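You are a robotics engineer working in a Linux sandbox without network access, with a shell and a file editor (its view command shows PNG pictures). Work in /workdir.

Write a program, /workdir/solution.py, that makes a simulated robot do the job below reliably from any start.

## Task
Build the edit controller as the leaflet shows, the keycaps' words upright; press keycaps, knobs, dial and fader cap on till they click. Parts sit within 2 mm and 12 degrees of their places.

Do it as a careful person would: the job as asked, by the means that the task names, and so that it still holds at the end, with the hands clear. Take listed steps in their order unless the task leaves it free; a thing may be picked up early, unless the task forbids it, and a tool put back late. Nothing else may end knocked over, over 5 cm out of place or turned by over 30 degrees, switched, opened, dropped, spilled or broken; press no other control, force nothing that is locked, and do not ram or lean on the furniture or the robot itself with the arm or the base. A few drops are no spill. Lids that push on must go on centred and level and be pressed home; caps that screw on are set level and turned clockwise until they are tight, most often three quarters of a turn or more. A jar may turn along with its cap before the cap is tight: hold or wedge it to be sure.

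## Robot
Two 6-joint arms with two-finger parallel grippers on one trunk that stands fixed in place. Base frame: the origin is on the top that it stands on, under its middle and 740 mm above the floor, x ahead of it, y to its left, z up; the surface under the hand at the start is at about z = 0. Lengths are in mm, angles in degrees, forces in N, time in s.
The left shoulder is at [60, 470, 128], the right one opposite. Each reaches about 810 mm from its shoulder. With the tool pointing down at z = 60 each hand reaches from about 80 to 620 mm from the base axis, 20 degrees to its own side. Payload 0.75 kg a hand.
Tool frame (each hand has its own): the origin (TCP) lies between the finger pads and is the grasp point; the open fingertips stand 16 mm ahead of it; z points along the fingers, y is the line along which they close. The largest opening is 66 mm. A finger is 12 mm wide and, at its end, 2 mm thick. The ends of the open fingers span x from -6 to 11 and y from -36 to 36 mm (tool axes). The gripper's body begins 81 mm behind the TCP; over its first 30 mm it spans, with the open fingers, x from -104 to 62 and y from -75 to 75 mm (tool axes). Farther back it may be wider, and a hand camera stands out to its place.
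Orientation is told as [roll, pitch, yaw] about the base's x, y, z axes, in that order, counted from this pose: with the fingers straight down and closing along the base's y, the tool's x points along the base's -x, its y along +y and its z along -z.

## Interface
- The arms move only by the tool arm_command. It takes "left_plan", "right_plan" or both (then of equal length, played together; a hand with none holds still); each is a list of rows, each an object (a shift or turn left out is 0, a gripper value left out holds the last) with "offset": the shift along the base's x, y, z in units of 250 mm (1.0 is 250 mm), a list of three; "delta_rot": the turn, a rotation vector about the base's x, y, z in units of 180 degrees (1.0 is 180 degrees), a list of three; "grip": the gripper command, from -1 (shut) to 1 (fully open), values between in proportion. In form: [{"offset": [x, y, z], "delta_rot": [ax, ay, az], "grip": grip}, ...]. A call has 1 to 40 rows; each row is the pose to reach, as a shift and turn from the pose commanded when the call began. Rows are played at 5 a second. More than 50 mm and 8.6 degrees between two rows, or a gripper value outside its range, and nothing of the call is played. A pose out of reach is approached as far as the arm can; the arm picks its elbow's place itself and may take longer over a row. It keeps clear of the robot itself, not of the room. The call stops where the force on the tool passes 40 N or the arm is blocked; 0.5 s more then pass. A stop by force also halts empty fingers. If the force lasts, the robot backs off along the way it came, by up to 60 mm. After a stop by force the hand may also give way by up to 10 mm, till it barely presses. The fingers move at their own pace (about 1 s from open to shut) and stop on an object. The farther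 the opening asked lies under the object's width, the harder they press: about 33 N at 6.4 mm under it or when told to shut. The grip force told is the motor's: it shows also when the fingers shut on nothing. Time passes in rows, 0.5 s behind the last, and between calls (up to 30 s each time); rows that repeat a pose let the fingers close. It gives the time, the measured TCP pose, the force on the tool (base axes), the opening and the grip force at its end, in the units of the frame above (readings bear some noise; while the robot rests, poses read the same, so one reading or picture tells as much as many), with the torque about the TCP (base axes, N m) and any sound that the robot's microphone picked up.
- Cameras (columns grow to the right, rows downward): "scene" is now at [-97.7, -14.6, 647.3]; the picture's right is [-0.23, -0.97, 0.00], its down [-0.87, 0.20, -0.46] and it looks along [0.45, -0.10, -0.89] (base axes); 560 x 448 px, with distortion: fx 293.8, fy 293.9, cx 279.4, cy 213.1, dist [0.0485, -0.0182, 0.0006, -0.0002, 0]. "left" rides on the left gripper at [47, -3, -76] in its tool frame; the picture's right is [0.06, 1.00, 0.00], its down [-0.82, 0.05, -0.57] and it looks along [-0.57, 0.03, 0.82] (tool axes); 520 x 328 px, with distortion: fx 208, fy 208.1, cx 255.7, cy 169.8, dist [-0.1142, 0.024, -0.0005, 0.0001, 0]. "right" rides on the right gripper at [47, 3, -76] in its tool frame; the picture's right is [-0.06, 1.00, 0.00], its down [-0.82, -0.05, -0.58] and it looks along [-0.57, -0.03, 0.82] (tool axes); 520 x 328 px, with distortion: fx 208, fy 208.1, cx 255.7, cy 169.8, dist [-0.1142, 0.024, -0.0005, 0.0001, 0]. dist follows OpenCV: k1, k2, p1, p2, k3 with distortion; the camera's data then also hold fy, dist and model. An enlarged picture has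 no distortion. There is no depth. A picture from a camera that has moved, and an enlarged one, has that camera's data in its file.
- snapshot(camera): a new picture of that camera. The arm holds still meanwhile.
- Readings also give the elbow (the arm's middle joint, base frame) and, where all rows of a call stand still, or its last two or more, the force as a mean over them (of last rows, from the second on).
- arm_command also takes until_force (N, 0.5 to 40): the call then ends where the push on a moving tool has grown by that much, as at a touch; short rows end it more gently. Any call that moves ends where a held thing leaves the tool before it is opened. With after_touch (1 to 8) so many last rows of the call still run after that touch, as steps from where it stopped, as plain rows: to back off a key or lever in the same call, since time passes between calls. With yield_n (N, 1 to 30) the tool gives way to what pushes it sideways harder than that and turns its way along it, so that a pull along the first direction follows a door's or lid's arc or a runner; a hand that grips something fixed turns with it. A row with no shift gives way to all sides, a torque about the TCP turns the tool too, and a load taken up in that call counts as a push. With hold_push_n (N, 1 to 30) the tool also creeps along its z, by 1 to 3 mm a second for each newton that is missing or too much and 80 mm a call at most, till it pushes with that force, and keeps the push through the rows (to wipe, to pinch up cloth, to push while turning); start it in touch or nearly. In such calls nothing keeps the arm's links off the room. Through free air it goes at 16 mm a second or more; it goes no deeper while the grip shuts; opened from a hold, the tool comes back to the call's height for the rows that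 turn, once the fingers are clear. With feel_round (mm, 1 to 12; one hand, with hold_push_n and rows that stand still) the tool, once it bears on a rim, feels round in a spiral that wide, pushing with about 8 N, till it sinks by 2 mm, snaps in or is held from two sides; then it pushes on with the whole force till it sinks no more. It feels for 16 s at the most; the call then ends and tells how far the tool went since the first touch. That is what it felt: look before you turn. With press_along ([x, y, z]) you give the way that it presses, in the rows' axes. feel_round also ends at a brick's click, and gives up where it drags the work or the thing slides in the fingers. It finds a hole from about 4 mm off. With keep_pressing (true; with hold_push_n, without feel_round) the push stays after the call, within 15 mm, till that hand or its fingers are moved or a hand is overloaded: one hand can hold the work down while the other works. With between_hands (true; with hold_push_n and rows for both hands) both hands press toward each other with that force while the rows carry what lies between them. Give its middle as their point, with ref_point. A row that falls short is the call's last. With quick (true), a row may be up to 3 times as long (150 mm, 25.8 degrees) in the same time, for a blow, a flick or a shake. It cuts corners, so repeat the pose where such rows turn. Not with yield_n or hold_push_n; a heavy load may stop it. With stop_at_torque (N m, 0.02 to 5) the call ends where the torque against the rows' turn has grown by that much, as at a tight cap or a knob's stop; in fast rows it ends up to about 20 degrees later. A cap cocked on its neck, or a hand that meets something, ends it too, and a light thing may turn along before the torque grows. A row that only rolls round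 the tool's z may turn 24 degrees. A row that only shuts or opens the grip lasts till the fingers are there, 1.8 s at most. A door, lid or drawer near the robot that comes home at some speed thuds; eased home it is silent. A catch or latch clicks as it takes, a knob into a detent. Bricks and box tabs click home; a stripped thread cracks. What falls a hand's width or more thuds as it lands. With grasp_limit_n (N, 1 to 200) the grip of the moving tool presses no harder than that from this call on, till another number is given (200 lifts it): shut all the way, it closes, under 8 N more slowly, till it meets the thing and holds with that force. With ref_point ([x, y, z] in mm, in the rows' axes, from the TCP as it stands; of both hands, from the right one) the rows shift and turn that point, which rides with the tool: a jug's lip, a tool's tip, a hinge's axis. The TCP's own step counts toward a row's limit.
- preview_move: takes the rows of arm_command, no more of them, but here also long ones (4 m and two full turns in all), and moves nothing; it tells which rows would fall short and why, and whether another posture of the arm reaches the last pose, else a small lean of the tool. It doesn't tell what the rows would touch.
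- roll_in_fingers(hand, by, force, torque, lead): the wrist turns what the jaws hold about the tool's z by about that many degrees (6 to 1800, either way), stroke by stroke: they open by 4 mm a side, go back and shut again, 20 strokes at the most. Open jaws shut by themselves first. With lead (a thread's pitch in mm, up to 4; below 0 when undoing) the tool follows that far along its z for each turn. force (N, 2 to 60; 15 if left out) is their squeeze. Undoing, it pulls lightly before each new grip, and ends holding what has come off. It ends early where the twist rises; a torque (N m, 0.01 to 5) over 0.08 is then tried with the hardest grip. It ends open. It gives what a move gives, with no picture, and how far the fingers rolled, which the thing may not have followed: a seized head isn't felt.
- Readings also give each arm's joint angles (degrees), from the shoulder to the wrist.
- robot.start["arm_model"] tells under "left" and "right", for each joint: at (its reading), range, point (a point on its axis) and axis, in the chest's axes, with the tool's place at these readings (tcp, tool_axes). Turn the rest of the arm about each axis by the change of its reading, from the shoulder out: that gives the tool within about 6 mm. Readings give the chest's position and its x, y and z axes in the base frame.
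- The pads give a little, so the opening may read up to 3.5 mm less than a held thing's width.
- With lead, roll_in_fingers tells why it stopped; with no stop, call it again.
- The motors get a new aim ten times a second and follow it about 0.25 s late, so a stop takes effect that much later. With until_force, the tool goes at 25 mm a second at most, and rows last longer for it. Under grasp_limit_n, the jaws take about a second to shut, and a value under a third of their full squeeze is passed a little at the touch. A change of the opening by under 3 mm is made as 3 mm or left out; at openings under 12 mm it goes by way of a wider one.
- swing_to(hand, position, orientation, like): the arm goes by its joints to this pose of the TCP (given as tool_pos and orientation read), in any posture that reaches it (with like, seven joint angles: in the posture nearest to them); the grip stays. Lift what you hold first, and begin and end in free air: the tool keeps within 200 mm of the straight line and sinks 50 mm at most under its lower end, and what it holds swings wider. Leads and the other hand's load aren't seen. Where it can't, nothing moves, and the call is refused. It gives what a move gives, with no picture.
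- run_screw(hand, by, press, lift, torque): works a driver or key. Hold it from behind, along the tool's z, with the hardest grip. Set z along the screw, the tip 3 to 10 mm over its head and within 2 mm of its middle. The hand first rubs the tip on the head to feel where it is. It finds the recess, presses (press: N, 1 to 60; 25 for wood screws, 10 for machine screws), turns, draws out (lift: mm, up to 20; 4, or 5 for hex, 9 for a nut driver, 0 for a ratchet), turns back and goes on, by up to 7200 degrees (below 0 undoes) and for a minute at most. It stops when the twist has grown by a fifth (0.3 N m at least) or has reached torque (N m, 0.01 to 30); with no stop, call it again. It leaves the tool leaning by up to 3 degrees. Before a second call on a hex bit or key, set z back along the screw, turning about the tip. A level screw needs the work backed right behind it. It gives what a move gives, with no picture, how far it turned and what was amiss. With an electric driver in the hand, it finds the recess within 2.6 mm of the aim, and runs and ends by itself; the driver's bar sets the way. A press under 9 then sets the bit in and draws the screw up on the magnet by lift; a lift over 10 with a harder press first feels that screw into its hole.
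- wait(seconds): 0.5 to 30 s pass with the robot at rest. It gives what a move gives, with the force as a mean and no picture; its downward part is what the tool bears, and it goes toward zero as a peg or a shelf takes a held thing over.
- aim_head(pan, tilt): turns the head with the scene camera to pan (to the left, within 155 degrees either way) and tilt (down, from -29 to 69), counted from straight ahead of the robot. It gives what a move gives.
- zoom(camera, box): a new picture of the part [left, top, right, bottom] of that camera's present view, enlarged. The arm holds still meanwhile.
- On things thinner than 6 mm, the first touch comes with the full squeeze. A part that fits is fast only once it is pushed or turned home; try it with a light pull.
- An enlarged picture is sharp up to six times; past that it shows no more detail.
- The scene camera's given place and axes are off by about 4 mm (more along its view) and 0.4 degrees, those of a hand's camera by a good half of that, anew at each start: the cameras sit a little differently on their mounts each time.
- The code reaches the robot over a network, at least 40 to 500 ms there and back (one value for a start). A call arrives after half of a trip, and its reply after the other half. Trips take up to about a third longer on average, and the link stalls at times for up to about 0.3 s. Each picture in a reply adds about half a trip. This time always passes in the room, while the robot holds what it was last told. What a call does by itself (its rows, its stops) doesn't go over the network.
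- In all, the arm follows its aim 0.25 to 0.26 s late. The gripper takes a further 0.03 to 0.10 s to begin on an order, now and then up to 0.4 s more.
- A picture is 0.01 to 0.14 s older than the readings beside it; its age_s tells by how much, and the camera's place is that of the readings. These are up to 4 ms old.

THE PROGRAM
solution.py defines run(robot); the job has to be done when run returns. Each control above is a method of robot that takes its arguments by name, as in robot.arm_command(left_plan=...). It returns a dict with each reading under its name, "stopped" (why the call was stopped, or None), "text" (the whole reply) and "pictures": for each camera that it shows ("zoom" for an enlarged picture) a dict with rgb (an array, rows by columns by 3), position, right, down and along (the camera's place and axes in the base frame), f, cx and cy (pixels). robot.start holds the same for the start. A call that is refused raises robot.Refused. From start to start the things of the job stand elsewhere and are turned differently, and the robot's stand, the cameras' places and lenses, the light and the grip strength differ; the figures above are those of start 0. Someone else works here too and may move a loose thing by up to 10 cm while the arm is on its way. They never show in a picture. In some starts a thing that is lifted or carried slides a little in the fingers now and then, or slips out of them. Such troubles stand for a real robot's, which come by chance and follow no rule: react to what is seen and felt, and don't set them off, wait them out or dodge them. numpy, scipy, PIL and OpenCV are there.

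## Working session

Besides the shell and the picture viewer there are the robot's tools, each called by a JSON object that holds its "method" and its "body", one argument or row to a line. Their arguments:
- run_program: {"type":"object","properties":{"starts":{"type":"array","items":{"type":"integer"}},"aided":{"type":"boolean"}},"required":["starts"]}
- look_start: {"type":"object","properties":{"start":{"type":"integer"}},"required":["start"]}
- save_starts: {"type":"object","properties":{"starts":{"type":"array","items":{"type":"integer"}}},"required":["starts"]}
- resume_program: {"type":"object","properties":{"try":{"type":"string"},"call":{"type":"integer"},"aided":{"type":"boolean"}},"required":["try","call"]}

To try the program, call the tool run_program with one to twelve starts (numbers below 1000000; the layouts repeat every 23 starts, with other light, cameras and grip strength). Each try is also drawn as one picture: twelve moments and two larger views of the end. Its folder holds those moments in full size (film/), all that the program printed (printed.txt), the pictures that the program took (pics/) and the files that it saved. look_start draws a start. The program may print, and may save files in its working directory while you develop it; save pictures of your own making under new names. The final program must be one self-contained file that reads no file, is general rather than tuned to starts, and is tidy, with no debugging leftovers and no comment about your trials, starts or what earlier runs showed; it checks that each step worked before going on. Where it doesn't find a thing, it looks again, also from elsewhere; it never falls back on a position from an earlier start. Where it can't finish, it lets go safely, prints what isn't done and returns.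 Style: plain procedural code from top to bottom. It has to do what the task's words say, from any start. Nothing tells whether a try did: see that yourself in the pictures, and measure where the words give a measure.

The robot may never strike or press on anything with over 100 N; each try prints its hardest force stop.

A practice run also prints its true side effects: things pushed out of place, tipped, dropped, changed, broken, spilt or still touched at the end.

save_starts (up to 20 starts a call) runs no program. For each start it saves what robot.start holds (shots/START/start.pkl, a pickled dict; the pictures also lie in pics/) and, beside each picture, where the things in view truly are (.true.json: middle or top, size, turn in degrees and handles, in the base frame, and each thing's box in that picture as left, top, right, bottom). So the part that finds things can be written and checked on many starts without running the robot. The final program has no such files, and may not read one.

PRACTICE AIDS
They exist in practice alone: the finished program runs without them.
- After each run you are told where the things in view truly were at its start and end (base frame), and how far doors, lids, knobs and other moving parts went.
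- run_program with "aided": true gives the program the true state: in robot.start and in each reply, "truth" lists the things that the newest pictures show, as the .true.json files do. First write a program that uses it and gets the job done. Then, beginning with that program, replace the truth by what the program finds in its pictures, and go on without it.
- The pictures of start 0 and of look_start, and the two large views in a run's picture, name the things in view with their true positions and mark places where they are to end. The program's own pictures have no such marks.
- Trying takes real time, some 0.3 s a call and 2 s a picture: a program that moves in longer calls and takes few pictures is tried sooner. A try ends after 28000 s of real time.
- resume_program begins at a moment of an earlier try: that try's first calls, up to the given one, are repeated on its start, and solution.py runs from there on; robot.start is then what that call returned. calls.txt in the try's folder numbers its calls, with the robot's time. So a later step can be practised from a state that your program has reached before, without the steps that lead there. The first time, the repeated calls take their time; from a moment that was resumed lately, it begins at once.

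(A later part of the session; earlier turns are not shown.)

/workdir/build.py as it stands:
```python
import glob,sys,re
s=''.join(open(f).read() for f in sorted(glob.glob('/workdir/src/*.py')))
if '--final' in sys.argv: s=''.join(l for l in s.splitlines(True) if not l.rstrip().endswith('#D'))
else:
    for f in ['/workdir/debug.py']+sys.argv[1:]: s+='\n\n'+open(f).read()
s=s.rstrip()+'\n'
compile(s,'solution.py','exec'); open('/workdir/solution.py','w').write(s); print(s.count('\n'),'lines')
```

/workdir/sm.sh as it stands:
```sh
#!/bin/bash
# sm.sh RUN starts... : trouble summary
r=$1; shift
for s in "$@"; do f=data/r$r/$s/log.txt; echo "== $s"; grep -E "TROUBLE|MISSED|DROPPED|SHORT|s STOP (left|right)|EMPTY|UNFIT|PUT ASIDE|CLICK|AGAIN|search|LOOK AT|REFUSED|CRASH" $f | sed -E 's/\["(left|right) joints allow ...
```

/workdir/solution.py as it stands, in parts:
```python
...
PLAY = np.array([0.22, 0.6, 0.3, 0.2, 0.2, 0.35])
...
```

View /workdir/m.png

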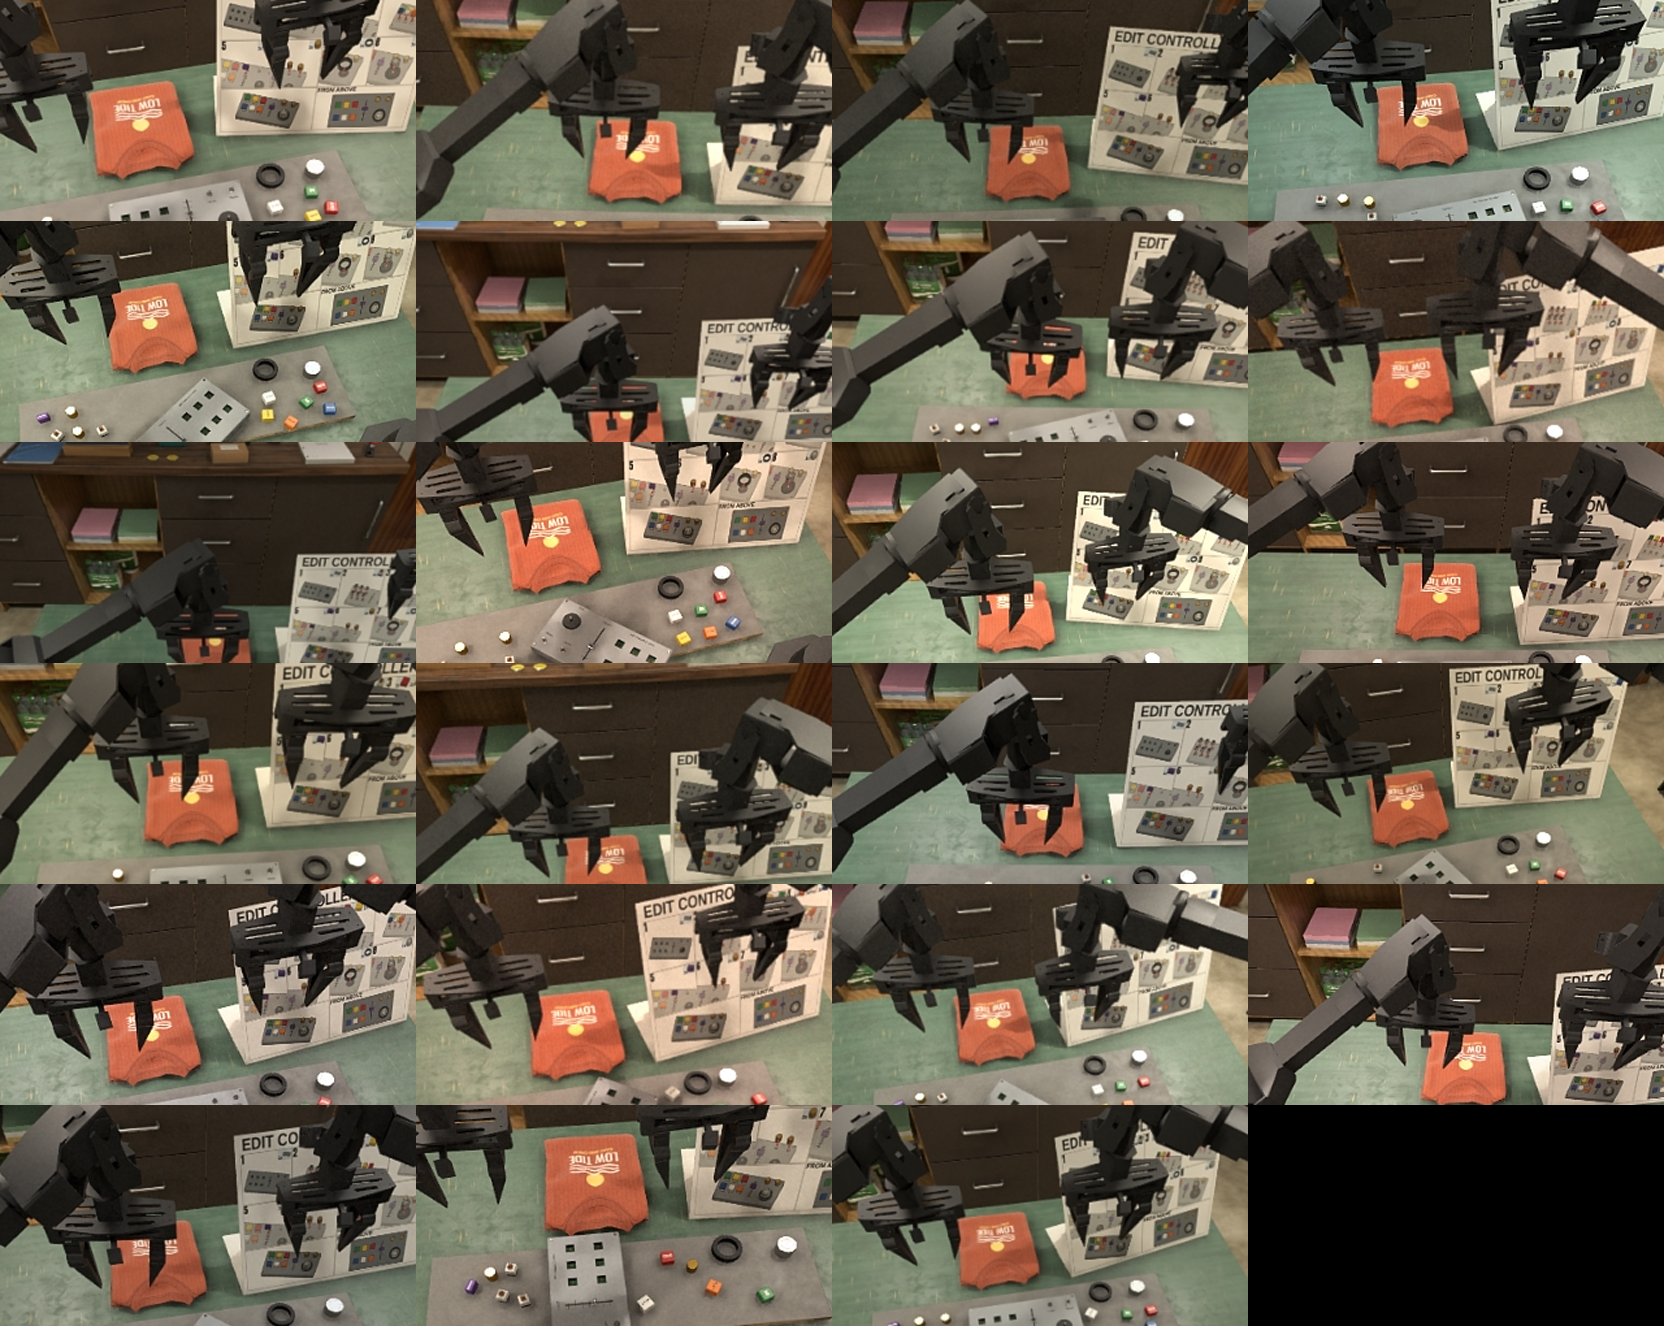

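```bash
cd /workdir && cat > t_leaf.py <<'EOF'
import json, glob, cv2, numpy as np, os
tiles=[];seen=set()
for d in sorted(glob.glob('data/r2[0-7]/*')):
    try: s=int(os.path.basename(d))
    except: continue
    if s%23 in seen: continue
    fs=sorted(glob.glob(d+'/pics/*_scene.png'))
    if len(fs)<2: continue
    im=cv2.imread(fs[1]); seen.add(s%23)
    # find the paper: the largest bright blob in the upper right
    g=(im.min(-1)>110).astype(np.uint8); g[190:]=0; g[:,:280]=0
    g=cv2.morphologyEx(g,cv2.MORPH_CLOSE,np.ones((5,5)))
    n,lab,st,_=cv2.connectedComponentsWithStats(g)
    k=1+st[1:,4].argmax(); x,y,w,h,_=st[k]
    c=im[max(y+h-55,0):y+h+3, x:x+w]
    c=cv2.resize(c,(520,200),interpolation=cv2.INTER_CUBIC); cv2.putText(c,f'{s}/{s%23}',(3,15),0,0.55,(0,0,255),2)
    tiles.append(c)
print(sorted(seen))
while len(tiles)%3: tiles.append(np.zeros_like(tiles[0]))
cv2.imwrite('m.png',np.vstack([np.hstack(tiles[i:i+3]) for i in range(0,len(tiles),3)]))
EOF
python3 t_leaf.py
```

```text
[0, 1, 2, 3, 4, 5, 6, 7, 8, 9, 10, 11, 12, 13, 14, 15, 16, 17, 18, 19, 20, 21, 22]
```

View /workdir/m.png

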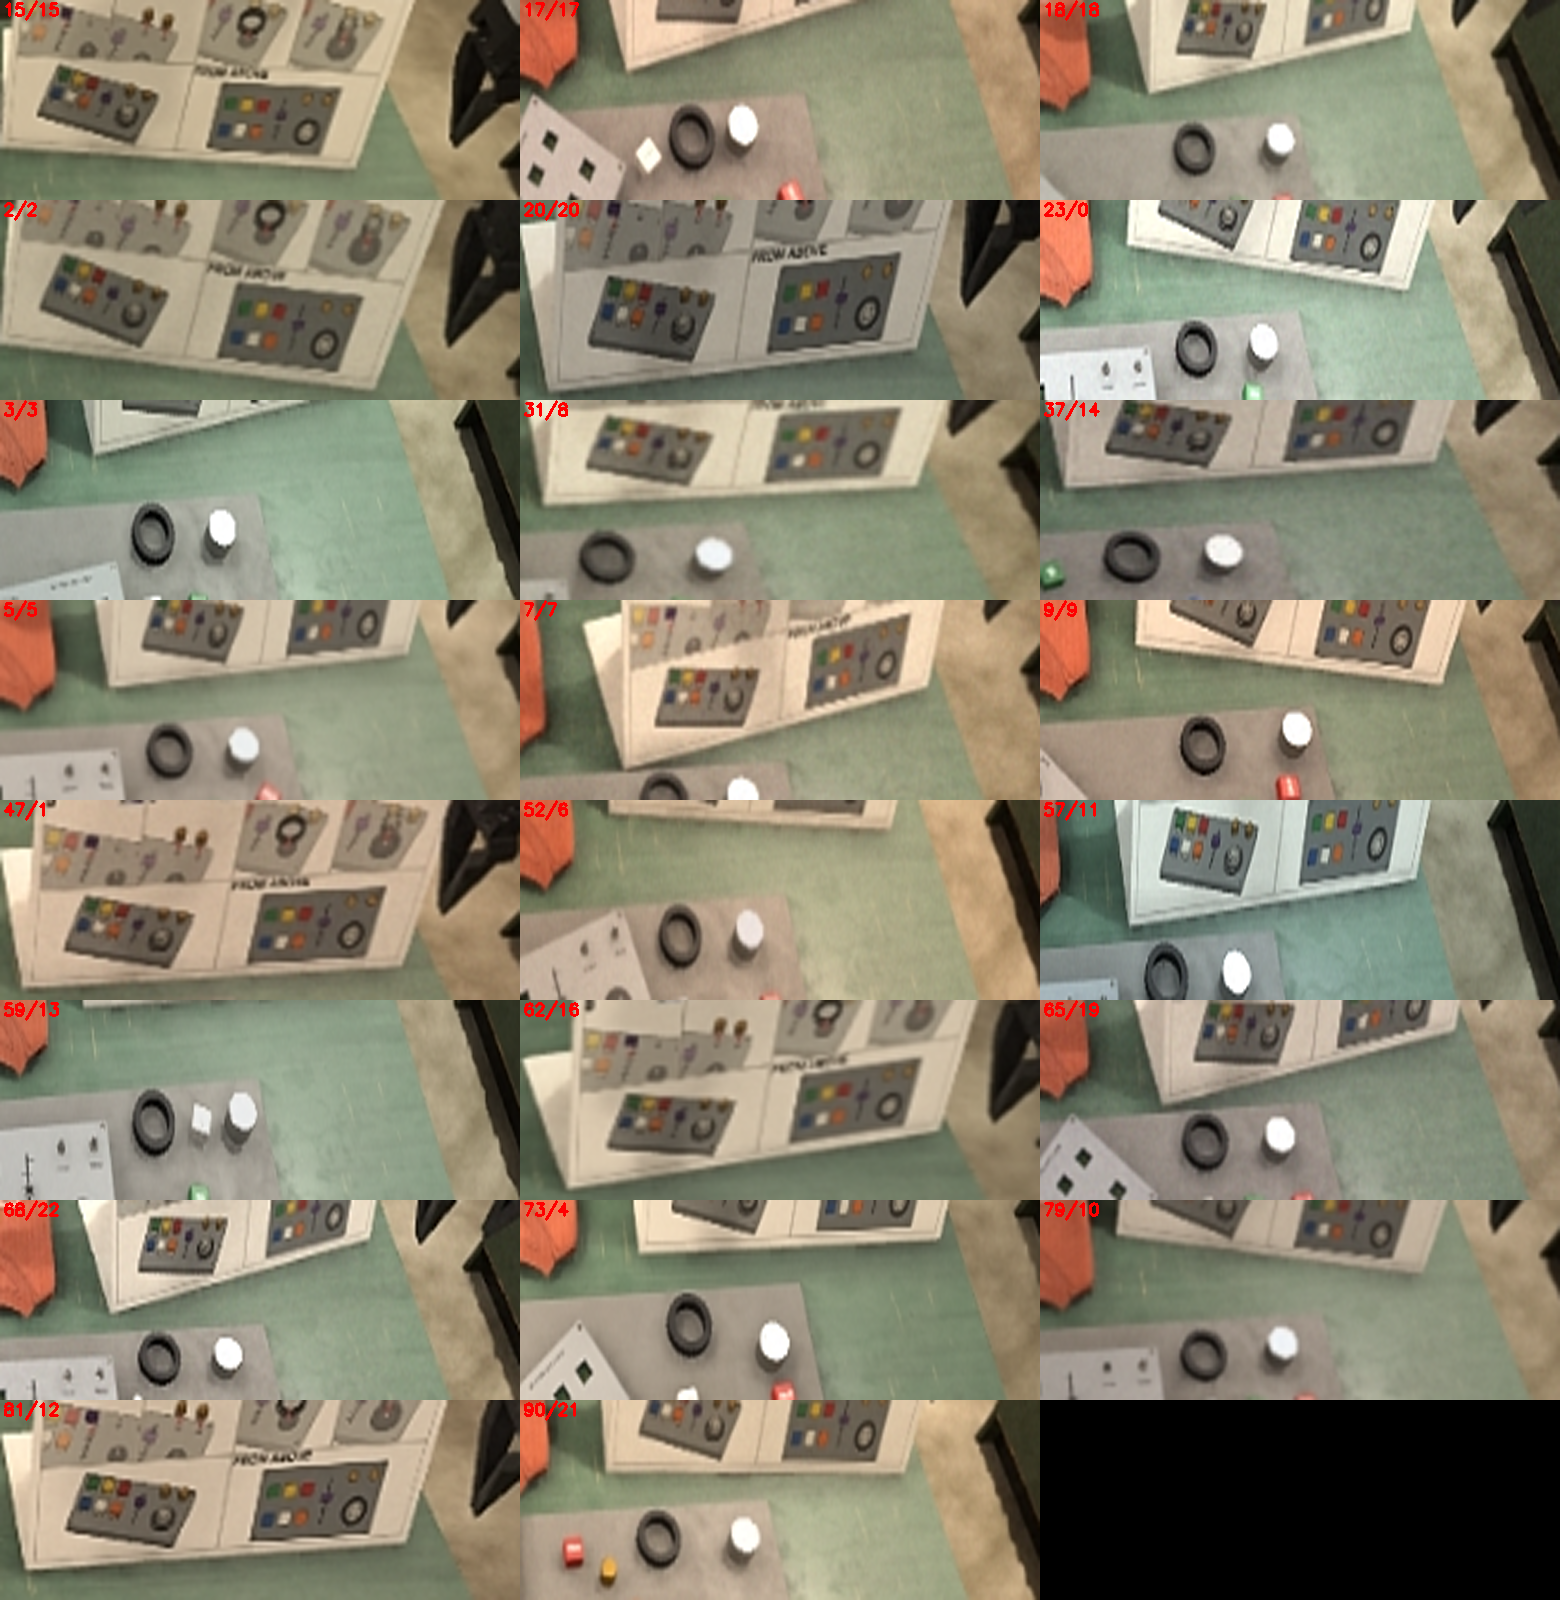

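```bash
cd /workdir && python3 build.py && cmp solution.py data/solution_027.py && echo same
```

```text
1693 lines
same
```

{"method": "run_program", "body": {
  "starts": [164,172,173,174,175,176,177,178,179,181,182,183]
}}

```text
start 164: the program ran to its end; ended at 1108 s after 727 calls; force stops 0; side effects: none; picture: runs/028_start164/film.png
truly, at the start (base frame, mm): controller case middle [232.0, -69.0, 37.0], turned 97.0 degrees; key switch middle [265.0, 240.0, 28.0], turned 152.0 degrees; key switch middle [290.0, 109.0, 28.0], turned 0.0 degrees; key switch middle [148.0, 126.0, 9.0], turned 78.0 degrees; key switch middle [344.0, 212.0, 28.0], turned 80.0 degrees; key switch middle [191.0, 208.0, 28.0], turned -73.0 degrees; key switch middle [264.0, 148.0, 28.0], turned 140.0 degrees; shuttle ring middle [350.0, -250.0, 21.0], turned -90.0 degrees; keycap middle [273.0, -295.0, 22.0], turned -99.0 degrees; keycap middle [170.0, -270.0, 12.0], turned -152.0 degrees; keycap middle [259.0, -359.0, 22.0], turned 106.0 degrees; keycap middle [215.0, -355.0, 22.0], turned -104.0 degrees; keycap middle [273.0, -235.0, 22.0], turned -82.0 degrees; keycap middle [198.0, -308.0, 22.0], turned -159.0 degrees; jog dial middle [342.0, -340.0, 25.0], turned -90.0 degrees; encoder knob middle [329.0, 114.0, 24.0], turned 178.0 degrees
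truly, at the end (base frame, mm): controller case middle [231.0, -69.0, 37.0], turned 97.0 degrees; key switch middle [213.0, -136.0, 47.0], turned -173.0 degrees; key switch middle [269.0, -165.0, 47.0], turned 7.0 degrees; key switch middle [265.0, -130.0, 47.0], turned 97.0 degrees; key switch middle [217.0, -172.0, 47.0], turned 7.0 degrees; key switch middle [209.0, -100.0, 47.0], turned -173.0 degrees; shuttle ring middle [243.0, 17.0, 48.0], turned -54.0 degrees; keycap middle [217.0, -172.0, 61.0], turned 97.0 degrees; keycap middle [213.0, -136.0, 61.0], turned 96.0 degrees; keycap middle [209.0, -100.0, 61.0], turned 97.0 degrees; keycap middle [269.0, -165.0, 61.0], turned 97.0 degrees; keycap middle [265.0, -130.0, 61.0], turned 97.0 degrees; keycap middle [261.0, -94.0, 61.0], turned 92.0 degrees; jog dial middle [243.0, 18.0, 58.0], turned -48.0 degrees; encoder knob middle [175.0, 33.0, 53.0], turned 160.0 degrees; encoder knob middle [180.0, -11.0, 53.0], turned 137.0 degrees
All parts are mounted.
714 1106s END 17

start 172: the program ran to its end; ended at 923 s after 632 calls; force stops 0; side effects: none; picture: runs/028_start172/film.png
truly, at the start (base frame, mm): controller case middle [225.0, 0.0, 37.0], turned -90.0 degrees; key switch middle [259.0, 230.0, 28.0], turned 171.0 degrees; key switch middle [180.0, 224.0, 28.0], turned 9.0 degrees; key switch middle [228.0, 290.0, 28.0], turned -122.0 degrees; key switch middle [123.0, 70.0, 13.0], turned 70.0 degrees; key switch middle [178.0, 262.0, 28.0], turned -107.0 degrees; key switch middle [97.0, 278.0, 9.0], turned 29.0 degrees; shuttle ring middle [300.0, -200.0, 21.0], turned -90.0 degrees; keycap middle [215.0, -261.0, 22.0], turned 168.0 degrees; keycap middle [165.0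, -185.0, 22.0], turned -78.0 degrees; keycap middle [223.0, -305.0, 22.0], turned -85.0 degrees; keycap middle [144.0, -312.0, 22.0], turned 71.0 degrees; keycap middle [223.0, -185.0, 22.0], turned -82.0 degrees; keycap middle [165.0, -245.0, 22.0], turned -94.0 degrees; jog dial middle [292.0, -290.0, 25.0], turned -90.0 degrees; encoder knob middle [294.0, 174.0, 24.0], turned -63.0 degrees
truly, at the end (base frame, mm): controller case middle [224.0, 1.0, 37.0], turned -90.0 degrees; key switch middle [250.0, 29.0, 47.0], turned 180.0 degrees; shuttle ring middle [202.0, -84.0, 48.0], turned -89.0 degrees; keycap middle [251.0, 101.0, 61.0], turned -90.0 degrees; keycap middle [250.0, 65.0, 61.0], turned -90.0 degrees; keycap middle [250.0, 29.0, 61.0], turned -90.0 degrees; keycap middle [198.0, 101.0, 61.0], turned -90.0 degrees; keycap middle [198.0, 65.0, 61.0], turned -90.0 degrees; keycap middle [198.0, 29.0, 61.0], turned -90.0 degrees; jog dial middle [202.0, -84.0, 58.0], turned -68.0 degrees; encoder knob middle [268.0, -107.0, 53.0], turned 3.0 degrees; encoder knob middle [268.0, -63.0, 53.0], turned -94.0 degrees; fader cap middle [232.0, -17.0, 52.0], turned -90.0 degrees; edit controller leaflet middle [468.0, -365.0, 133.0], turned -87.0 degrees
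All parts are mounted.
619 921s END 17

start 173: the program ran to its end; ended at 1057 s after 718 calls; force stops 0; side effects: none; picture: runs/028_start173/film.png
truly, at the start (base frame, mm): controller case middle [275.0, -50.0, 37.0], turned -90.0 degrees; key switch middle [155.0, 174.0, 9.0], turned 179.0 degrees; key switch middle [215.0, 195.0, 28.0], turned -102.0 degrees; key switch middle [226.0, 268.0, 28.0], turned -70.0 degrees; key switch middle [226.0, 156.0, 28.0], turned -117.0 degrees; key switch middle [293.0, 184.0, 28.0], turned 74.0 degrees; key switch middle [158.0, -46.0, 9.0], turned -102.0 degrees; shuttle ring middle [334.0, -260.0, 21.0], turned 179.0 degrees; keycap middle [294.0, -319.0, 22.0], turned 28.0 degrees; keycap middle [226.0, -215.0, 22.0], turned 7.0 degrees; keycap middle [293.0, -367.0, 22.0], turned -58.0 degrees; keycap middle [194.0, -338.0, 22.0], turned -165.0 degrees; keycap middle [273.0, -235.0, 22.0], turned -82.0 degrees; keycap middle [215.0, -295.0, 22.0], turned -94.0 degrees; jog dial middle [342.0, -340.0, 25.0], turned -90.0 degrees; encoder knob middle [270.0, 143.0, 24.0], turned -118.0 degrees
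truly, at the end (base frame, mm): controller case middle [275.0, -50.0, 37.0], turned -90.0 degrees; key switch middle [249.0, 50.0, 47.0], turned -90.0 degrees; key switch middle [301.0, 14.0, 47.0], turned -90.0 degrees; key switch middle [301.0, -22.0, 47.0], turned -180.0 degrees; key switch middle [301.0, 50.0, 47.0], turned 0.0 degrees; shuttle ring middle [253.0, -136.0, 48.0], turned -179.0 degrees; keycap middle [301.0, 50.0, 61.0], turned -90.0 degrees; keycap middle [301.0, 14.0, 61.0], turned -89.0 degrees; keycap middle [301.0, -22.0, 61.0], turned -90.0 degrees; keycap middle [249.0, 50.0, 61.0], turned -90.0 degrees; keycap middle [249.0, 14.0, 61.0], turned -90.0 degrees; keycap middle [249.0, -22.0, 61.0], turned -89.0 degrees; jog dial middle [253.0, -135.0, 58.0], turned -102.0 degrees; encoder knob middle [319.0, -158.0, 53.0], turned 150.0 degrees; encoder knob middle [319.0, -114.0, 53.0], turned 105.0 degrees; fader cap middle [283.0, -68.0, 52.0], turned -90.0 degrees
All parts are mounted.
705 1056s END 17

start 174: the program ran to its end; ended at 936 s after 592 calls; force stops 0; side effects: none; picture: runs/028_start174/film.png
truly, at the start (base frame, mm): controller case middle [275.0, -50.0, 37.0], turned -90.0 degrees; key switch middle [338.0, 270.0, 28.0], turned 9.0 degrees; key switch middle [218.0, 242.0, 28.0], turned 6.0 degrees; key switch middle [275.0, 194.0, 28.0], turned 146.0 degrees; key switch middle [163.0, 108.0, 9.0], turned 41.0 degrees; key switch middle [300.0, 119.0, 28.0], turned 164.0 degrees; key switch middle [273.0, 255.0, 28.0], turned -80.0 degrees; shuttle ring middle [350.0, -250.0, 21.0], turned -90.0 degrees; keycap middle [273.0, -295.0, 22.0], turned -99.0 degrees; keycap middle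 [230.0, -272.0, 22.0], turned 83.0 degrees; keycap middle [194.0, -221.0, 22.0], turned -70.0 degrees; keycap middle [231.0, -369.0, 22.0], turned -28.0 degrees; keycap middle [344.0, -314.0, 22.0], turned 159.0 degrees; keycap middle [228.0, -318.0, 22.0], turned 174.0 degrees; jog dial middle [344.0, -368.0, 25.0], turned 10.0 degrees; encoder knob middle [335.0, 135.0, 24.0], turned -90.0 degrees
truly, at the end (base frame, mm): controller case middle [275.0, -50.0, 37.0], turned -90.0 degrees; key switch middle [249.0, 50.0, 47.0], turned 0.0 degrees; key switch middle [301.0, 50.0, 47.0], turned 0.0 degrees; key switch middle [249.0, 14.0, 47.0], turned 180.0 degrees; key switch middle [301.0, 14.0, 47.0], turned 90.0 degrees; key switch middle [301.0, -22.0, 47.0], turned 0.0 degrees; shuttle ring middle [253.0, -136.0, 48.0], turned -93.0 degrees; keycap middle [301.0, 50.0, 61.0], turned -90.0 degrees; keycap middle [301.0, 14.0, 61.0], turned -90.0 degrees; keycap middle [301.0, -22.0, 61.0], turned -90.0 degrees; keycap middle [249.0, 50.0, 61.0], turned -90.0 degrees; keycap middle [249.0, 14.0, 61.0], turned -90.0 degrees; keycap middle [249.0, -22.0, 61.0], turned -90.0 degrees; jog dial middle [253.0, -135.0, 58.0], turned 39.0 degrees; encoder knob middle [319.0, -114.0, 53.0], turned -155.0 degrees; encoder knob middle [319.0, -158.0, 53.0], turned -167.0 degrees
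All parts are mounted.
579 932s END 17

start 175: the program ran to its end; ended at 1003 s after 643 calls; force stops 1, the hardest at 40 N; side effects: none; picture: runs/028_start175/film.png
truly, at the start (base frame, mm): controller case middle [179.0, -58.0, 32.0], turned -93.0 degrees; key switch middle [150.0, 133.0, 9.0], turned 93.0 degrees; key switch middle [218.0, 176.0, 28.0], turned -29.0 degrees; key switch middle [245.0, 257.0, 28.0], turned -77.0 degrees; key switch middle [342.0, -111.0, 28.0], turned -75.0 degrees; key switch middle [262.0, 200.0, 28.0], turned 138.0 degrees; key switch middle [302.0, 245.0, 28.0], turned -153.0 degrees; shuttle ring middle [350.0, -250.0, 21.0], turned -90.0 degrees; keycap middle [332.0, -162.0, 22.0], turned -164.0 degrees; keycap middle [306.0, -47.0, 22.0], turned 104.0 degrees; keycap middle [217.0, -241.0, 22.0], turned 94.0 degrees; keycap middle [280.0, -300.0, 22.0], turned -136.0 degrees; keycap middle [273.0, -235.0, 22.0], turned -82.0 degrees; keycap middle [192.0, -327.0, 22.0], turned -13.0 degrees; jog dial middle [342.0, -340.0, 25.0], turned -90.0 degrees; encoder knob middle [318.0, 112.0, 24.0], turned 139.0 degrees
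truly, at the end (base frame, mm): controller case middle [174.0, -59.0, 31.0], turned -92.0 degrees; key switch middle [149.0, 6.0, 38.0], turned -92.0 degrees; key switch middle [150.0, 42.0, 38.0], turned -92.0 degrees; key switch middle [199.0, -32.0, 46.0], turned -92.0 degrees; key switch middle [200.0, 4.0, 46.0], turned 88.0 degrees; key switch middle [202.0, 40.0, 46.0], turned 178.0 degrees; shuttle ring middle [147.0, -143.0, 39.0], turned -64.0 degrees; keycap middle [199.0, 40.0, 60.0], turned -92.0 degrees; keycap middle [198.0, 4.0, 60.0], turned -92.0 degrees; keycap middle [197.0, -32.0, 60.0], turned -92.0 degrees; keycap middle [148.0, 42.0, 52.0], turned -92.0 degrees; keycap middle [147.0, 6.0, 52.0], turned -92.0 degrees; keycap middle [145.0, -30.0, 52.0], turned -92.0 degrees; jog dial middle [146.0, -143.0, 49.0], turned -64.0 degrees; encoder knob middle [211.0, -168.0, 53.0], turned 171.0 degrees; encoder knob middle [213.0, -124.0, 54.0], turned 87.0 degrees
All parts are mounted.
630 1000s END 17

start 176: the program ran to its end; ended at 1145 s after 632 calls; force stops 1, the hardest at 41 N; side effects: none; picture: runs/028_start176/film.png
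truly, at the start (base frame, mm): controller case middle [219.0, -65.0, 35.0], turned -150.0 degrees; key switch middle [121.0, 89.0, 9.0], turned -153.0 degrees; key switch middle [147.0, 186.0, 9.0], turned -60.0 degrees; key switch middle [242.0, 261.0, 28.0], turned 55.0 degrees; key switch middle [226.0, 175.0, 28.0], turned 170.0 degrees; key switch middle [234.0, 101.0, 28.0], turned 29.0 degrees; key switch middle [350.0, 91.0, 28.0], turned -102.0 degrees; shuttle ring middle [350.0, -250.0, 21.0], turned -90.0 degrees; keycap middle [273.0, -295.0, 22.0], turned -99.0 degrees; keycap middle [199.0, -218.0, 22.0], turned 108.0 degrees; keycap middle [235.0, -349.0, 22.0], turned 45.0 degrees; keycap middle [174.0, -376.0, 12.0], turned -73.0 degrees; keycap middle [273.0, -235.0, 22.0], turned -82.0 degrees; keycap middle [215.0, -295.0, 22.0], turned -94.0 degrees; jog dial middle [342.0, -340.0, 25.0], turned -90.0 degrees; encoder knob middle [343.0, 254.0, 24.0], turned 104.0 degrees
truly, at the end (base frame, mm): controller case middle [217.0, -67.0, 34.0], turned -149.0 degrees; key switch middle [289.0, 7.0, 48.0], turned 31.0 degrees; key switch middle [254.0, -75.0, 46.0], turned -59.0 degrees; key switch middle [316.0, -38.0, 48.0], turned 121.0 degrees; key switch middle [285.0, -57.0, 47.0], turned 31.0 degrees; shuttle ring middle [132.0, -92.0, 43.0], turned -57.0 degrees; keycap middle [315.0, -38.0, 63.0], turned -150.0 degrees; keycap middle [284.0, -57.0, 61.0], turned -149.0 degrees; keycap middle [253.0, -75.0, 60.0], turned -149.0 degrees; keycap middle [289.0, 7.0, 62.0], turned -149.0 degrees; keycap middle [258.0, -12.0, 61.0], turned -149.0 degrees; keycap middle [227.0, -30.0, 59.0], turned -149.0 degrees; jog dial middle [132.0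, -91.0, 53.0], turned -33.0 degrees; encoder knob middle [146.0, -160.0, 48.0], turned 79.0 degrees; encoder knob middle [184.0, -138.0, 49.0], turned 56.0 degrees; fader cap middle [205.0, -83.0, 50.0], turned 31.0 degrees
All parts are mounted.
619 1139s END 17

start 177: the program ran to its end; ended at 1022 s after 580 calls; force stops 0; side effects: none; picture: runs/028_start177/film.png
truly, at the start (base frame, mm): controller case middle [275.0, -50.0, 37.0], turned -90.0 degrees; key switch middle [249.0, 250.0, 28.0], turned -73.0 degrees; key switch middle [237.0, 194.0, 28.0], turned -55.0 degrees; key switch middle [194.0, 249.0, 28.0], turned 138.0 degrees; key switch middle [271.0, 110.0, 28.0], turned -130.0 degrees; key switch middle [286.0, 253.0, 28.0], turned -101.0 degrees; key switch middle [323.0, 106.0, 28.0], turned 157.0 degrees; shuttle ring middle [350.0, -250.0, 21.0], turned -90.0 degrees; keycap middle [273.0, -295.0, 22.0], turned -99.0 degrees; keycap middle [191.0, -259.0, 22.0], turned 30.0 degrees; keycap middle [279.0, -338.0, 22.0], turned 50.0 degrees; keycap middle [215.0, -355.0, 22.0], turned -104.0 degrees; keycap middle [273.0, -235.0, 22.0], turned -82.0 degrees; keycap middle [194.0, -307.0, 22.0], turned 21.0 degrees; jog dial middle [331.0, -358.0, 25.0], turned 100.0 degrees; encoder knob middle [169.0, 176.0, 10.0], turned 90.0 degrees
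truly, at the end (base frame, mm): controller case middle [275.0, -50.0, 37.0], turned -90.0 degrees; key switch middle [249.0, 50.0, 47.0], turned -90.0 degrees; key switch middle [301.0, 50.0, 47.0], turned -90.0 degrees; key switch middle [249.0, -22.0, 47.0], turned 90.0 degrees; key switch middle [301.0, -22.0, 47.0], turned 180.0 degrees; key switch middle [249.0, 14.0, 47.0], turned -180.0 degrees; shuttle ring middle [252.0, -136.0, 48.0], turned -91.0 degrees; keycap middle [301.0, 50.0, 61.0], turned -90.0 degrees; keycap middle [301.0, 14.0, 61.0], turned -90.0 degrees; keycap middle [301.0, -22.0, 61.0], turned -89.0 degrees; keycap middle [249.0, 50.0, 61.0], turned -90.0 degrees; keycap middle [249.0, 14.0, 61.0], turned -90.0 degrees; keycap middle [249.0, -22.0, 61.0], turned -90.0 degrees; jog dial middle [253.0, -135.0, 58.0], turned 132.0 degrees; encoder knob middle [319.0, -158.0, 53.0], turned 116.0 degrees; encoder knob middle [319.0, -114.0, 53.0], turned -104.0 degrees
All parts are mounted.
567 1014s END 17

start 178: the program ran to its end; ended at 995 s after 645 calls; force stops 0; side effects: none; picture: runs/028_start178/film.png
truly, at the start (base frame, mm): controller case middle [244.0, -32.0, 37.0], turned 147.0 degrees; key switch middle [219.0, 158.0, 28.0], turned -108.0 degrees; key switch middle [156.0, 196.0, 9.0], turned 79.0 degrees; key switch middle [216.0, 216.0, 28.0], turned 91.0 degrees; key switch middle [273.0, 135.0, 28.0], turned -75.0 degrees; key switch middle [273.0, 195.0, 28.0], turned -96.0 degrees; key switch middle [234.0, 258.0, 28.0], turned -164.0 degrees; shuttle ring middle [350.0, -250.0, 21.0], turned -90.0 degrees; keycap middle [275.0, -274.0, 22.0], turned 84.0 degrees; keycap middle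 [196.0, -244.0, 22.0], turned -110.0 degrees; keycap middle [285.0, -360.0, 22.0], turned -165.0 degrees; keycap middle [241.0, -332.0, 22.0], turned 150.0 degrees; keycap middle [332.0, -190.0, 22.0], turned -55.0 degrees; keycap middle [214.0, -195.0, 22.0], turned -118.0 degrees; jog dial middle [349.0, -312.0, 25.0], turned 87.0 degrees; encoder knob middle [324.0, 129.0, 24.0], turned 85.0 degrees
truly, at the end (base frame, mm): controller case middle [242.0, -33.0, 37.0], turned 146.0 degrees; key switch middle [339.0, -67.0, 50.0], turned -124.0 degrees; key switch middle [250.0, -70.0, 47.0], turned 56.0 degrees; key switch middle [310.0, -110.0, 48.0], turned -34.0 degrees; key switch middle [308.0, -47.0, 49.0], turned 146.0 degrees; key switch middle [280.0, -91.0, 47.0], turned 146.0 degrees; shuttle ring middle [182.0, 32.0, 47.0], turned -64.0 degrees; keycap middle [309.0, -111.0, 62.0], turned 146.0 degrees; keycap middle [279.0, -91.0, 62.0], turned 146.0 degrees; keycap middle [249.0, -70.0, 61.0], turned 146.0 degrees; keycap middle [338.0, -68.0, 64.0], turned 146.0 degrees; keycap middle [308.0, -47.0, 64.0], turned 146.0 degrees; keycap middle [278.0, -27.0, 63.0], turned 146.0 degrees; jog dial middle [182.0, 32.0, 57.0], turned 107.0 degrees; encoder knob middle [127.0, -10.0, 49.0], turned 50.0 degrees; encoder knob middle [163.0, -34.0, 50.0], turned -159.0 degrees
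All parts are mounted.
632 992s END 17

start 179: the program ran to its end; ended at 1150 s after 653 calls; force stops 0; side effects: none; picture: runs/028_start179/film.png
truly, at the start (base frame, mm): controller case middle [200.0, -57.0, 34.0], turned -132.0 degrees; key switch middle [225.0, 159.0, 28.0], turned -98.0 degrees; key switch middle [226.0, 127.0, 28.0], turned 95.0 degrees; key switch middle [166.0, 120.0, 9.0], turned -112.0 degrees; key switch middle [273.0, 135.0, 28.0], turned -75.0 degrees; key switch middle [324.0, 143.0, 28.0], turned -67.0 degrees; key switch middle [286.0, 247.0, 28.0], turned -96.0 degrees; shuttle ring middle [350.0, -250.0, 21.0], turned -90.0 degrees; keycap middle [273.0, -295.0, 22.0], turned -99.0 degrees; keycap middle [215.0, -235.0, 22.0], turned -78.0 degrees; keycap middle [273.0, -355.0, 22.0], turned -85.0 degrees; keycap middle [169.0, -353.0, 12.0], turned -100.0 degrees; keycap middle [273.0, -235.0, 22.0], turned -82.0 degrees; keycap middle [215.0, -295.0, 22.0], turned -94.0 degrees; jog dial middle [345.0, -366.0, 25.0], turned 135.0 degrees; encoder knob middle [199.0, 198.0, 24.0], turned 131.0 degrees
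truly, at the end (base frame, mm): controller case middle [196.0, -59.0, 34.0], turned -131.0 degrees; key switch middle [256.0, -28.0, 51.0], turned -42.0 degrees; key switch middle [241.0, 33.0, 49.0], turned 49.0 degrees; key switch middle [280.0, -1.0, 53.0], turned -42.0 degrees; key switch middle [218.0, 7.0, 47.0], turned -42.0 degrees; key switch middle [233.0, -55.0, 48.0], turned -131.0 degrees; shuttle ring middle [122.0, -108.0, 39.0], turned -74.0 degrees; keycap middle [279.0, -1.0, 67.0], turned -131.0 degrees; keycap middle [255.0, -28.0, 65.0], turned -129.0 degrees; keycap middle [231.0, -55.0, 62.0], turned -131.0 degrees; keycap middle [240.0, 33.0, 63.0], turned -131.0 degrees; keycap middle [216.0, 7.0, 61.0], turned -131.0 degrees; keycap middle [192.0, -20.0, 59.0], turned -131.0 degrees; jog dial middle [122.0, -108.0, 49.0], turned -176.0 degrees; encoder knob middle [185.0, -136.0, 49.0], turned 131.0 degrees; encoder knob middle [156.0, -169.0, 46.0], turned -92.0 degrees
All parts are mounted.
640 1143s END 17

start 181: the program ran to its end; ended at 911 s after 628 calls; force stops 0; side effects: none; picture: runs/028_start181/film.png
truly, at the start (base frame, mm): controller case middle [228.0, -56.0, 37.0], turned 138.0 degrees; key switch middle [245.0, 115.0, 28.0], turned 18.0 degrees; key switch middle [262.0, 243.0, 28.0], turned -23.0 degrees; key switch middle [212.0, 104.0, 28.0], turned 87.0 degrees; key switch middle [141.0, 147.0, 9.0], turned -116.0 degrees; key switch middle [235.0, 170.0, 28.0], turned -76.0 degrees; key switch middle [274.0, 153.0, 28.0], turned -71.0 degrees; shuttle ring middle [350.0, -250.0, 21.0], turned -90.0 degrees; keycap middle [273.0, -295.0, 22.0], turned -99.0 degrees; keycap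 middle [195.0, -231.0, 22.0], turned 48.0 degrees; keycap middle [273.0, -355.0, 22.0], turned -85.0 degrees; keycap middle [197.0, -351.0, 22.0], turned 72.0 degrees; keycap middle [290.0, -227.0, 22.0], turned 120.0 degrees; keycap middle [215.0, -295.0, 22.0], turned -94.0 degrees; jog dial middle [346.0, -361.0, 25.0], turned 174.0 degrees; encoder knob middle [321.0, 158.0, 24.0], turned -28.0 degrees
truly, at the end (base frame, mm): controller case middle [226.0, -57.0, 37.0], turned 138.0 degrees; key switch middle [228.0, -95.0, 47.0], turned 47.0 degrees; key switch middle [282.0, -144.0, 49.0], turned -132.0 degrees; key switch middle [255.0, -120.0, 48.0], turned -42.0 degrees; key switch middle [316.0, -105.0, 51.0], turned -132.0 degrees; key switch middle [290.0, -81.0, 50.0], turned -132.0 degrees; shuttle ring middle [176.0, 16.0, 47.0], turned -74.0 degrees; keycap middle [281.0, -144.0, 63.0], turned 138.0 degrees; keycap middle [254.0, -120.0, 62.0], turned 138.0 degrees; keycap middle [227.0, -96.0, 61.0], turned 137.0 degrees; keycap middle [316.0, -106.0, 65.0], turned 137.0 degrees; keycap middle [289.0, -82.0, 64.0], turned 138.0 degrees; keycap middle [262.0, -58.0, 63.0], turned 137.0 degrees; jog dial middle [176.0, 16.0, 57.0], turned -172.0 degrees; encoder knob middle [148.0, -47.0, 49.0], turned -67.0 degrees; encoder knob middle [115.0, -18.0, 47.0], turned 44.0 degrees
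All parts are mounted.
615 910s END 17

start 182: the program ran to its end; ended at 754 s after 536 calls; force stops 0; side effects: none; picture: runs/028_start182/film.png
truly, at the start (base frame, mm): controller case middle [266.0, 19.0, 35.0], turned -179.0 degrees; key switch middle [175.0, 239.0, 13.0], turned 163.0 degrees; key switch middle [212.0, 170.0, 28.0], turned 95.0 degrees; key switch middle [215.0, 255.0, 28.0], turned -86.0 degrees; key switch middle [273.0, 135.0, 28.0], turned -75.0 degrees; key switch middle [341.0, 158.0, 28.0], turned -104.0 degrees; key switch middle [286.0, 173.0, 28.0], turned 161.0 degrees; shuttle ring middle [350.0, -250.0, 21.0], turned -90.0 degrees; keycap middle [242.0, -299.0, 22.0], turned 20.0 degrees; keycap middle [172.0, -221.0, 12.0], turned -2.0 degrees; keycap middle [340.0, -134.0, 22.0], turned -87.0 degrees; keycap middle [165.0, -157.0, 12.0], turned -78.0 degrees; keycap middle [246.0, -81.0, 22.0], turned -58.0 degrees; keycap middle [267.0, -209.0, 22.0], turned 147.0 degrees; jog dial middle [338.0, -358.0, 25.0], turned -13.0 degrees; encoder knob middle [316.0, -177.0, 24.0], turned 82.0 degrees
truly, at the end (base frame, mm): controller case middle [265.0, 20.0, 35.0], turned -180.0 degrees; key switch middle [364.0, -6.0, 47.0], turned 0.0 degrees; key switch middle [364.0, 47.0, 47.0], turned -90.0 degrees; key switch middle [328.0, -6.0, 46.0], turned -90.0 degrees; key switch middle [328.0, 46.0, 46.0], turned -90.0 degrees; key switch middle [292.0, -6.0, 46.0], turned 90.0 degrees; shuttle ring middle [179.0, 41.0, 45.0], turned -61.0 degrees; keycap middle [364.0, -6.0, 61.0], turned -179.0 degrees; keycap middle [328.0, -6.0, 60.0], turned -180.0 degrees; keycap middle [292.0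, -6.0, 60.0], turned -180.0 degrees; keycap middle [364.0, 47.0, 61.0], turned -179.0 degrees; keycap middle [328.0, 46.0, 60.0], turned -180.0 degrees; keycap middle [292.0, 46.0, 60.0], turned -180.0 degrees; jog dial middle [179.0, 41.0, 55.0], turned 47.0 degrees; encoder knob middle [201.0, -25.0, 50.0], turned 116.0 degrees; encoder knob middle [157.0, -25.0, 49.0], turned -116.0 degrees
All parts are mounted.
523 752s END 17

start 183: the program ran to its end; ended at 1077 s after 691 calls; force stops 0; side effects: none; picture: runs/028_start183/film.png
truly, at the start (base frame, mm): controller case middle [275.0, -50.0, 37.0], turned -90.0 degrees; key switch middle [170.0, -93.0, 9.0], turned 47.0 degrees; key switch middle [236.0, 134.0, 28.0], turned 147.0 degrees; key switch middle [290.0, 269.0, 28.0], turned 111.0 degrees; key switch middle [151.0, 150.0, 9.0], turned 113.0 degrees; key switch middle [298.0, 176.0, 28.0], turned -112.0 degrees; key switch middle [268.0, 233.0, 28.0], turned -153.0 degrees; shuttle ring middle [350.0, -250.0, 21.0], turned -90.0 degrees; keycap middle [273.0, -295.0, 22.0], turned -99.0 degrees; keycap middle [171.0, -201.0, 12.0], turned -19.0 degrees; keycap middle [273.0, -355.0, 22.0], turned -85.0 degrees; keycap middle [229.0, -341.0, 22.0], turned 87.0 degrees; keycap middle [289.0, -210.0, 22.0], turned -41.0 degrees; keycap middle [162.0, -294.0, 7.0], turned 10.0 degrees; jog dial middle [342.0, -340.0, 25.0], turned -90.0 degrees; encoder knob middle [335.0, 135.0, 24.0], turned -90.0 degrees
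truly, at the end (base frame, mm): controller case middle [275.0, -50.0, 37.0], turned -90.0 degrees; key switch middle [301.0, -22.0, 47.0], turned -180.0 degrees; key switch middle [249.0, 14.0, 47.0], turned 90.0 degrees; key switch middle [301.0, 14.0, 47.0], turned 180.0 degrees; key switch middle [301.0, 50.0, 47.0], turned 180.0 degrees; shuttle ring middle [253.0, -136.0, 48.0], turned -86.0 degrees; keycap middle [301.0, 50.0, 61.0], turned -90.0 degrees; keycap middle [301.0, 14.0, 61.0], turned -90.0 degrees; keycap middle [301.0, -22.0, 61.0], turned -90.0 degrees; keycap middle [249.0, 50.0, 61.0], turned -90.0 degrees; keycap middle [249.0, 14.0, 61.0], turned -90.0 degrees; keycap middle [249.0, -22.0, 61.0], turned -90.0 degrees; jog dial middle [253.0, -135.0, 58.0], turned -66.0 degrees; encoder knob middle [319.0, -158.0, 53.0], turned -153.0 degrees; encoder knob middle [319.0, -114.0, 53.0], turned 176.0 degrees; fader cap middle [283.0, -68.0, 52.0], turned -90.0 degrees
All parts are mounted.
678 1075s END 17
```

```bash
cd /workdir; mkdir -p data/r28; S="164 172 173 174 175 176 177 178 179 181 182 183"; for s in $S; do cp -r runs/028_start$s data/r28/$s; done; ./sm.sh 28 $S
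```

```text
== 164
172 254s MISSED ;235 357s MISSED ; tries: 01010120101010101010101010100001 | hold 0.54 0.63 0.63 | case 0.63 0.69 0.70 | see 0.15 0.68 0.70 | after 0.72 0.72 | cal 7 8 | clicks 10
== 172
 tries: 00101000100101001010101010101 | hold 0.54 0.55 0.57 | case 0.68 0.71 0.73 | see 0.68 0.70 0.71 | after 0.63 0.64 | cal 8 7 | clicks 10
== 173
512 782s STOP right stopped in row 11 (right hand): the held thing left the tool; the commanded pose is now the measured;512 782s SHORT right [-0.2 0.2 -0.1 -0. -0.3 -0.3] [52.8 22. 85.7 -0.8 76.2 6. ] ['stopped in row 11 (right hand): the h;512 782s DROPPED knob [322.6 -105.2 90.6];512 782s TROUBLE False;659 1004s STOP right stopped in row 4 (right hand): the held thing left the tool; the commanded pose is now the measured;659 1004s SHORT right [-0. -0.3 -0.1 0.1 0.5 -0.1] [24.3 2.4 119.7 -0.6 61.5 -29.2] ['stopped in row 4 (right hand): the;662 1008s DROPPED jog dial [254.6 -128.8 103.1];662 1008s TROUBLE False; tries: 00000000120010123012010000 | hold 0.52 0.64 0.67 | case 0.67 0.70 0.71 | see 0.59 0.64 0.65 | after 0.64 0.64 | cal 7 8 | clicks 10
== 174
 tries: 00010100010101200101234000001 | hold 0.55 0.68 0.70 | case 0.67 0.70 0.71 | see 0.66 0.67 0.67 | after 0.69 0.70 | cal 6 6 | clicks 10
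== 175
69 108s MISSED ;439 706s STOP right stopped in row 3 (right hand): the force on the tool passed its limit at 40 N (the readings are from;471 756s PRESS AGAIN fader cap [-2.3 -3.9]; tries: 0001001001010101012345010101010101 | hold 0.56 0.57 0.58 | case 0.65 0.71 0.73 | see 0.05 0.57 0.61 | after 0.64 0.66 | cal 8 8 | clicks 10
== 176
315 590s STOP right stopped in row 1 (right hand): the force on the tool passed its limit at 41 N (the readings are from;317 593s MISSED ; tries: 001010000001010001001010 | hold 0.44 0.54 0.56 | case 0.68 0.70 0.70 | see 0.55 0.63 0.64 | after 0.57 0.60 | cal 7 8 | clicks 10
== 177
 tries: 0101200100010101010101000001 | hold 0.54 0.63 0.68 | case 0.75 0.77 0.77 | see 0.68 0.69 0.69 | after 0.59 0.64 | cal 7 8 | clicks 10
== 178
191 286s MISSED ;230 346s AGAIN [0.1 -0. 5.5] [1.3 0.5 1.6] 1.23;534 848s AGAIN [-0.3 -0.1 7.5] [-0.1 0.3 1.2] 2.75; tries: 01010100101010000001010100 | hold 0.54 0.62 0.62 | case 0.60 0.66 0.67 | see 0.07 0.55 0.67 | after 0.66 0.69 | cal 8 7 | clicks 10
== 179
88 151s MISSED ;269 487s AGAIN [0.6 0.4 6.7] [0. -3. 2.7] 4.53;514 923s PRESS AGAIN knob [3.5 -3.3]; tries: 0000101010010101000120120101012 | hold 0.55 0.56 0.60 | case 0.71 0.71 0.72 | see 0.07 0.65 0.67 | after 0.66 0.69 | cal 8 8 | clicks 10
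== 181
219 305s AGAIN [0.8 -0.5 7.4] [-0.2 0.9 3.2] 3.19;524 781s AGAIN [-0.4 1.4 9. ] [-0.9 -4.3 3.7] 3.68; tries: 0101010010010100101000000 | hold 0.54 0.60 0.63 | case 0.64 0.65 0.65 | see 0.68 0.71 0.72 | after 0.65 0.70 | cal 7 7 | clicks 10
== 182
 tries: 0100000000000100000123 | hold 0.57 0.64 0.65 | case 0.73 0.74 0.76 | see 0.71 0.72 0.73 | after 0.70 0.71 | cal 8 8 | clicks 10
== 183
179 276s MISSED ;612 996s STOP right stopped in row 5 (right hand): the held thing left the tool; the commanded pose is now the measured ;612 996s SHORT right [-8.3 -6.4 0.8 0.2 5.6 -7.3] [64.6 11.4 103.1 -1.4 64.9 7.4] ['heard: thud', 'stopped in row 5 (rig;612 996s DROPPED shuttle ring [274.9 -159.1 126.9];612 996s TROUBLE False; tries: 00000000010100010000 | hold 0.56 0.67 0.70 | case 0.73 0.76 0.77 | see 0.17 0.60 0.67 | after 0.68 0.69 | cal 7 8 | clicks 11
```

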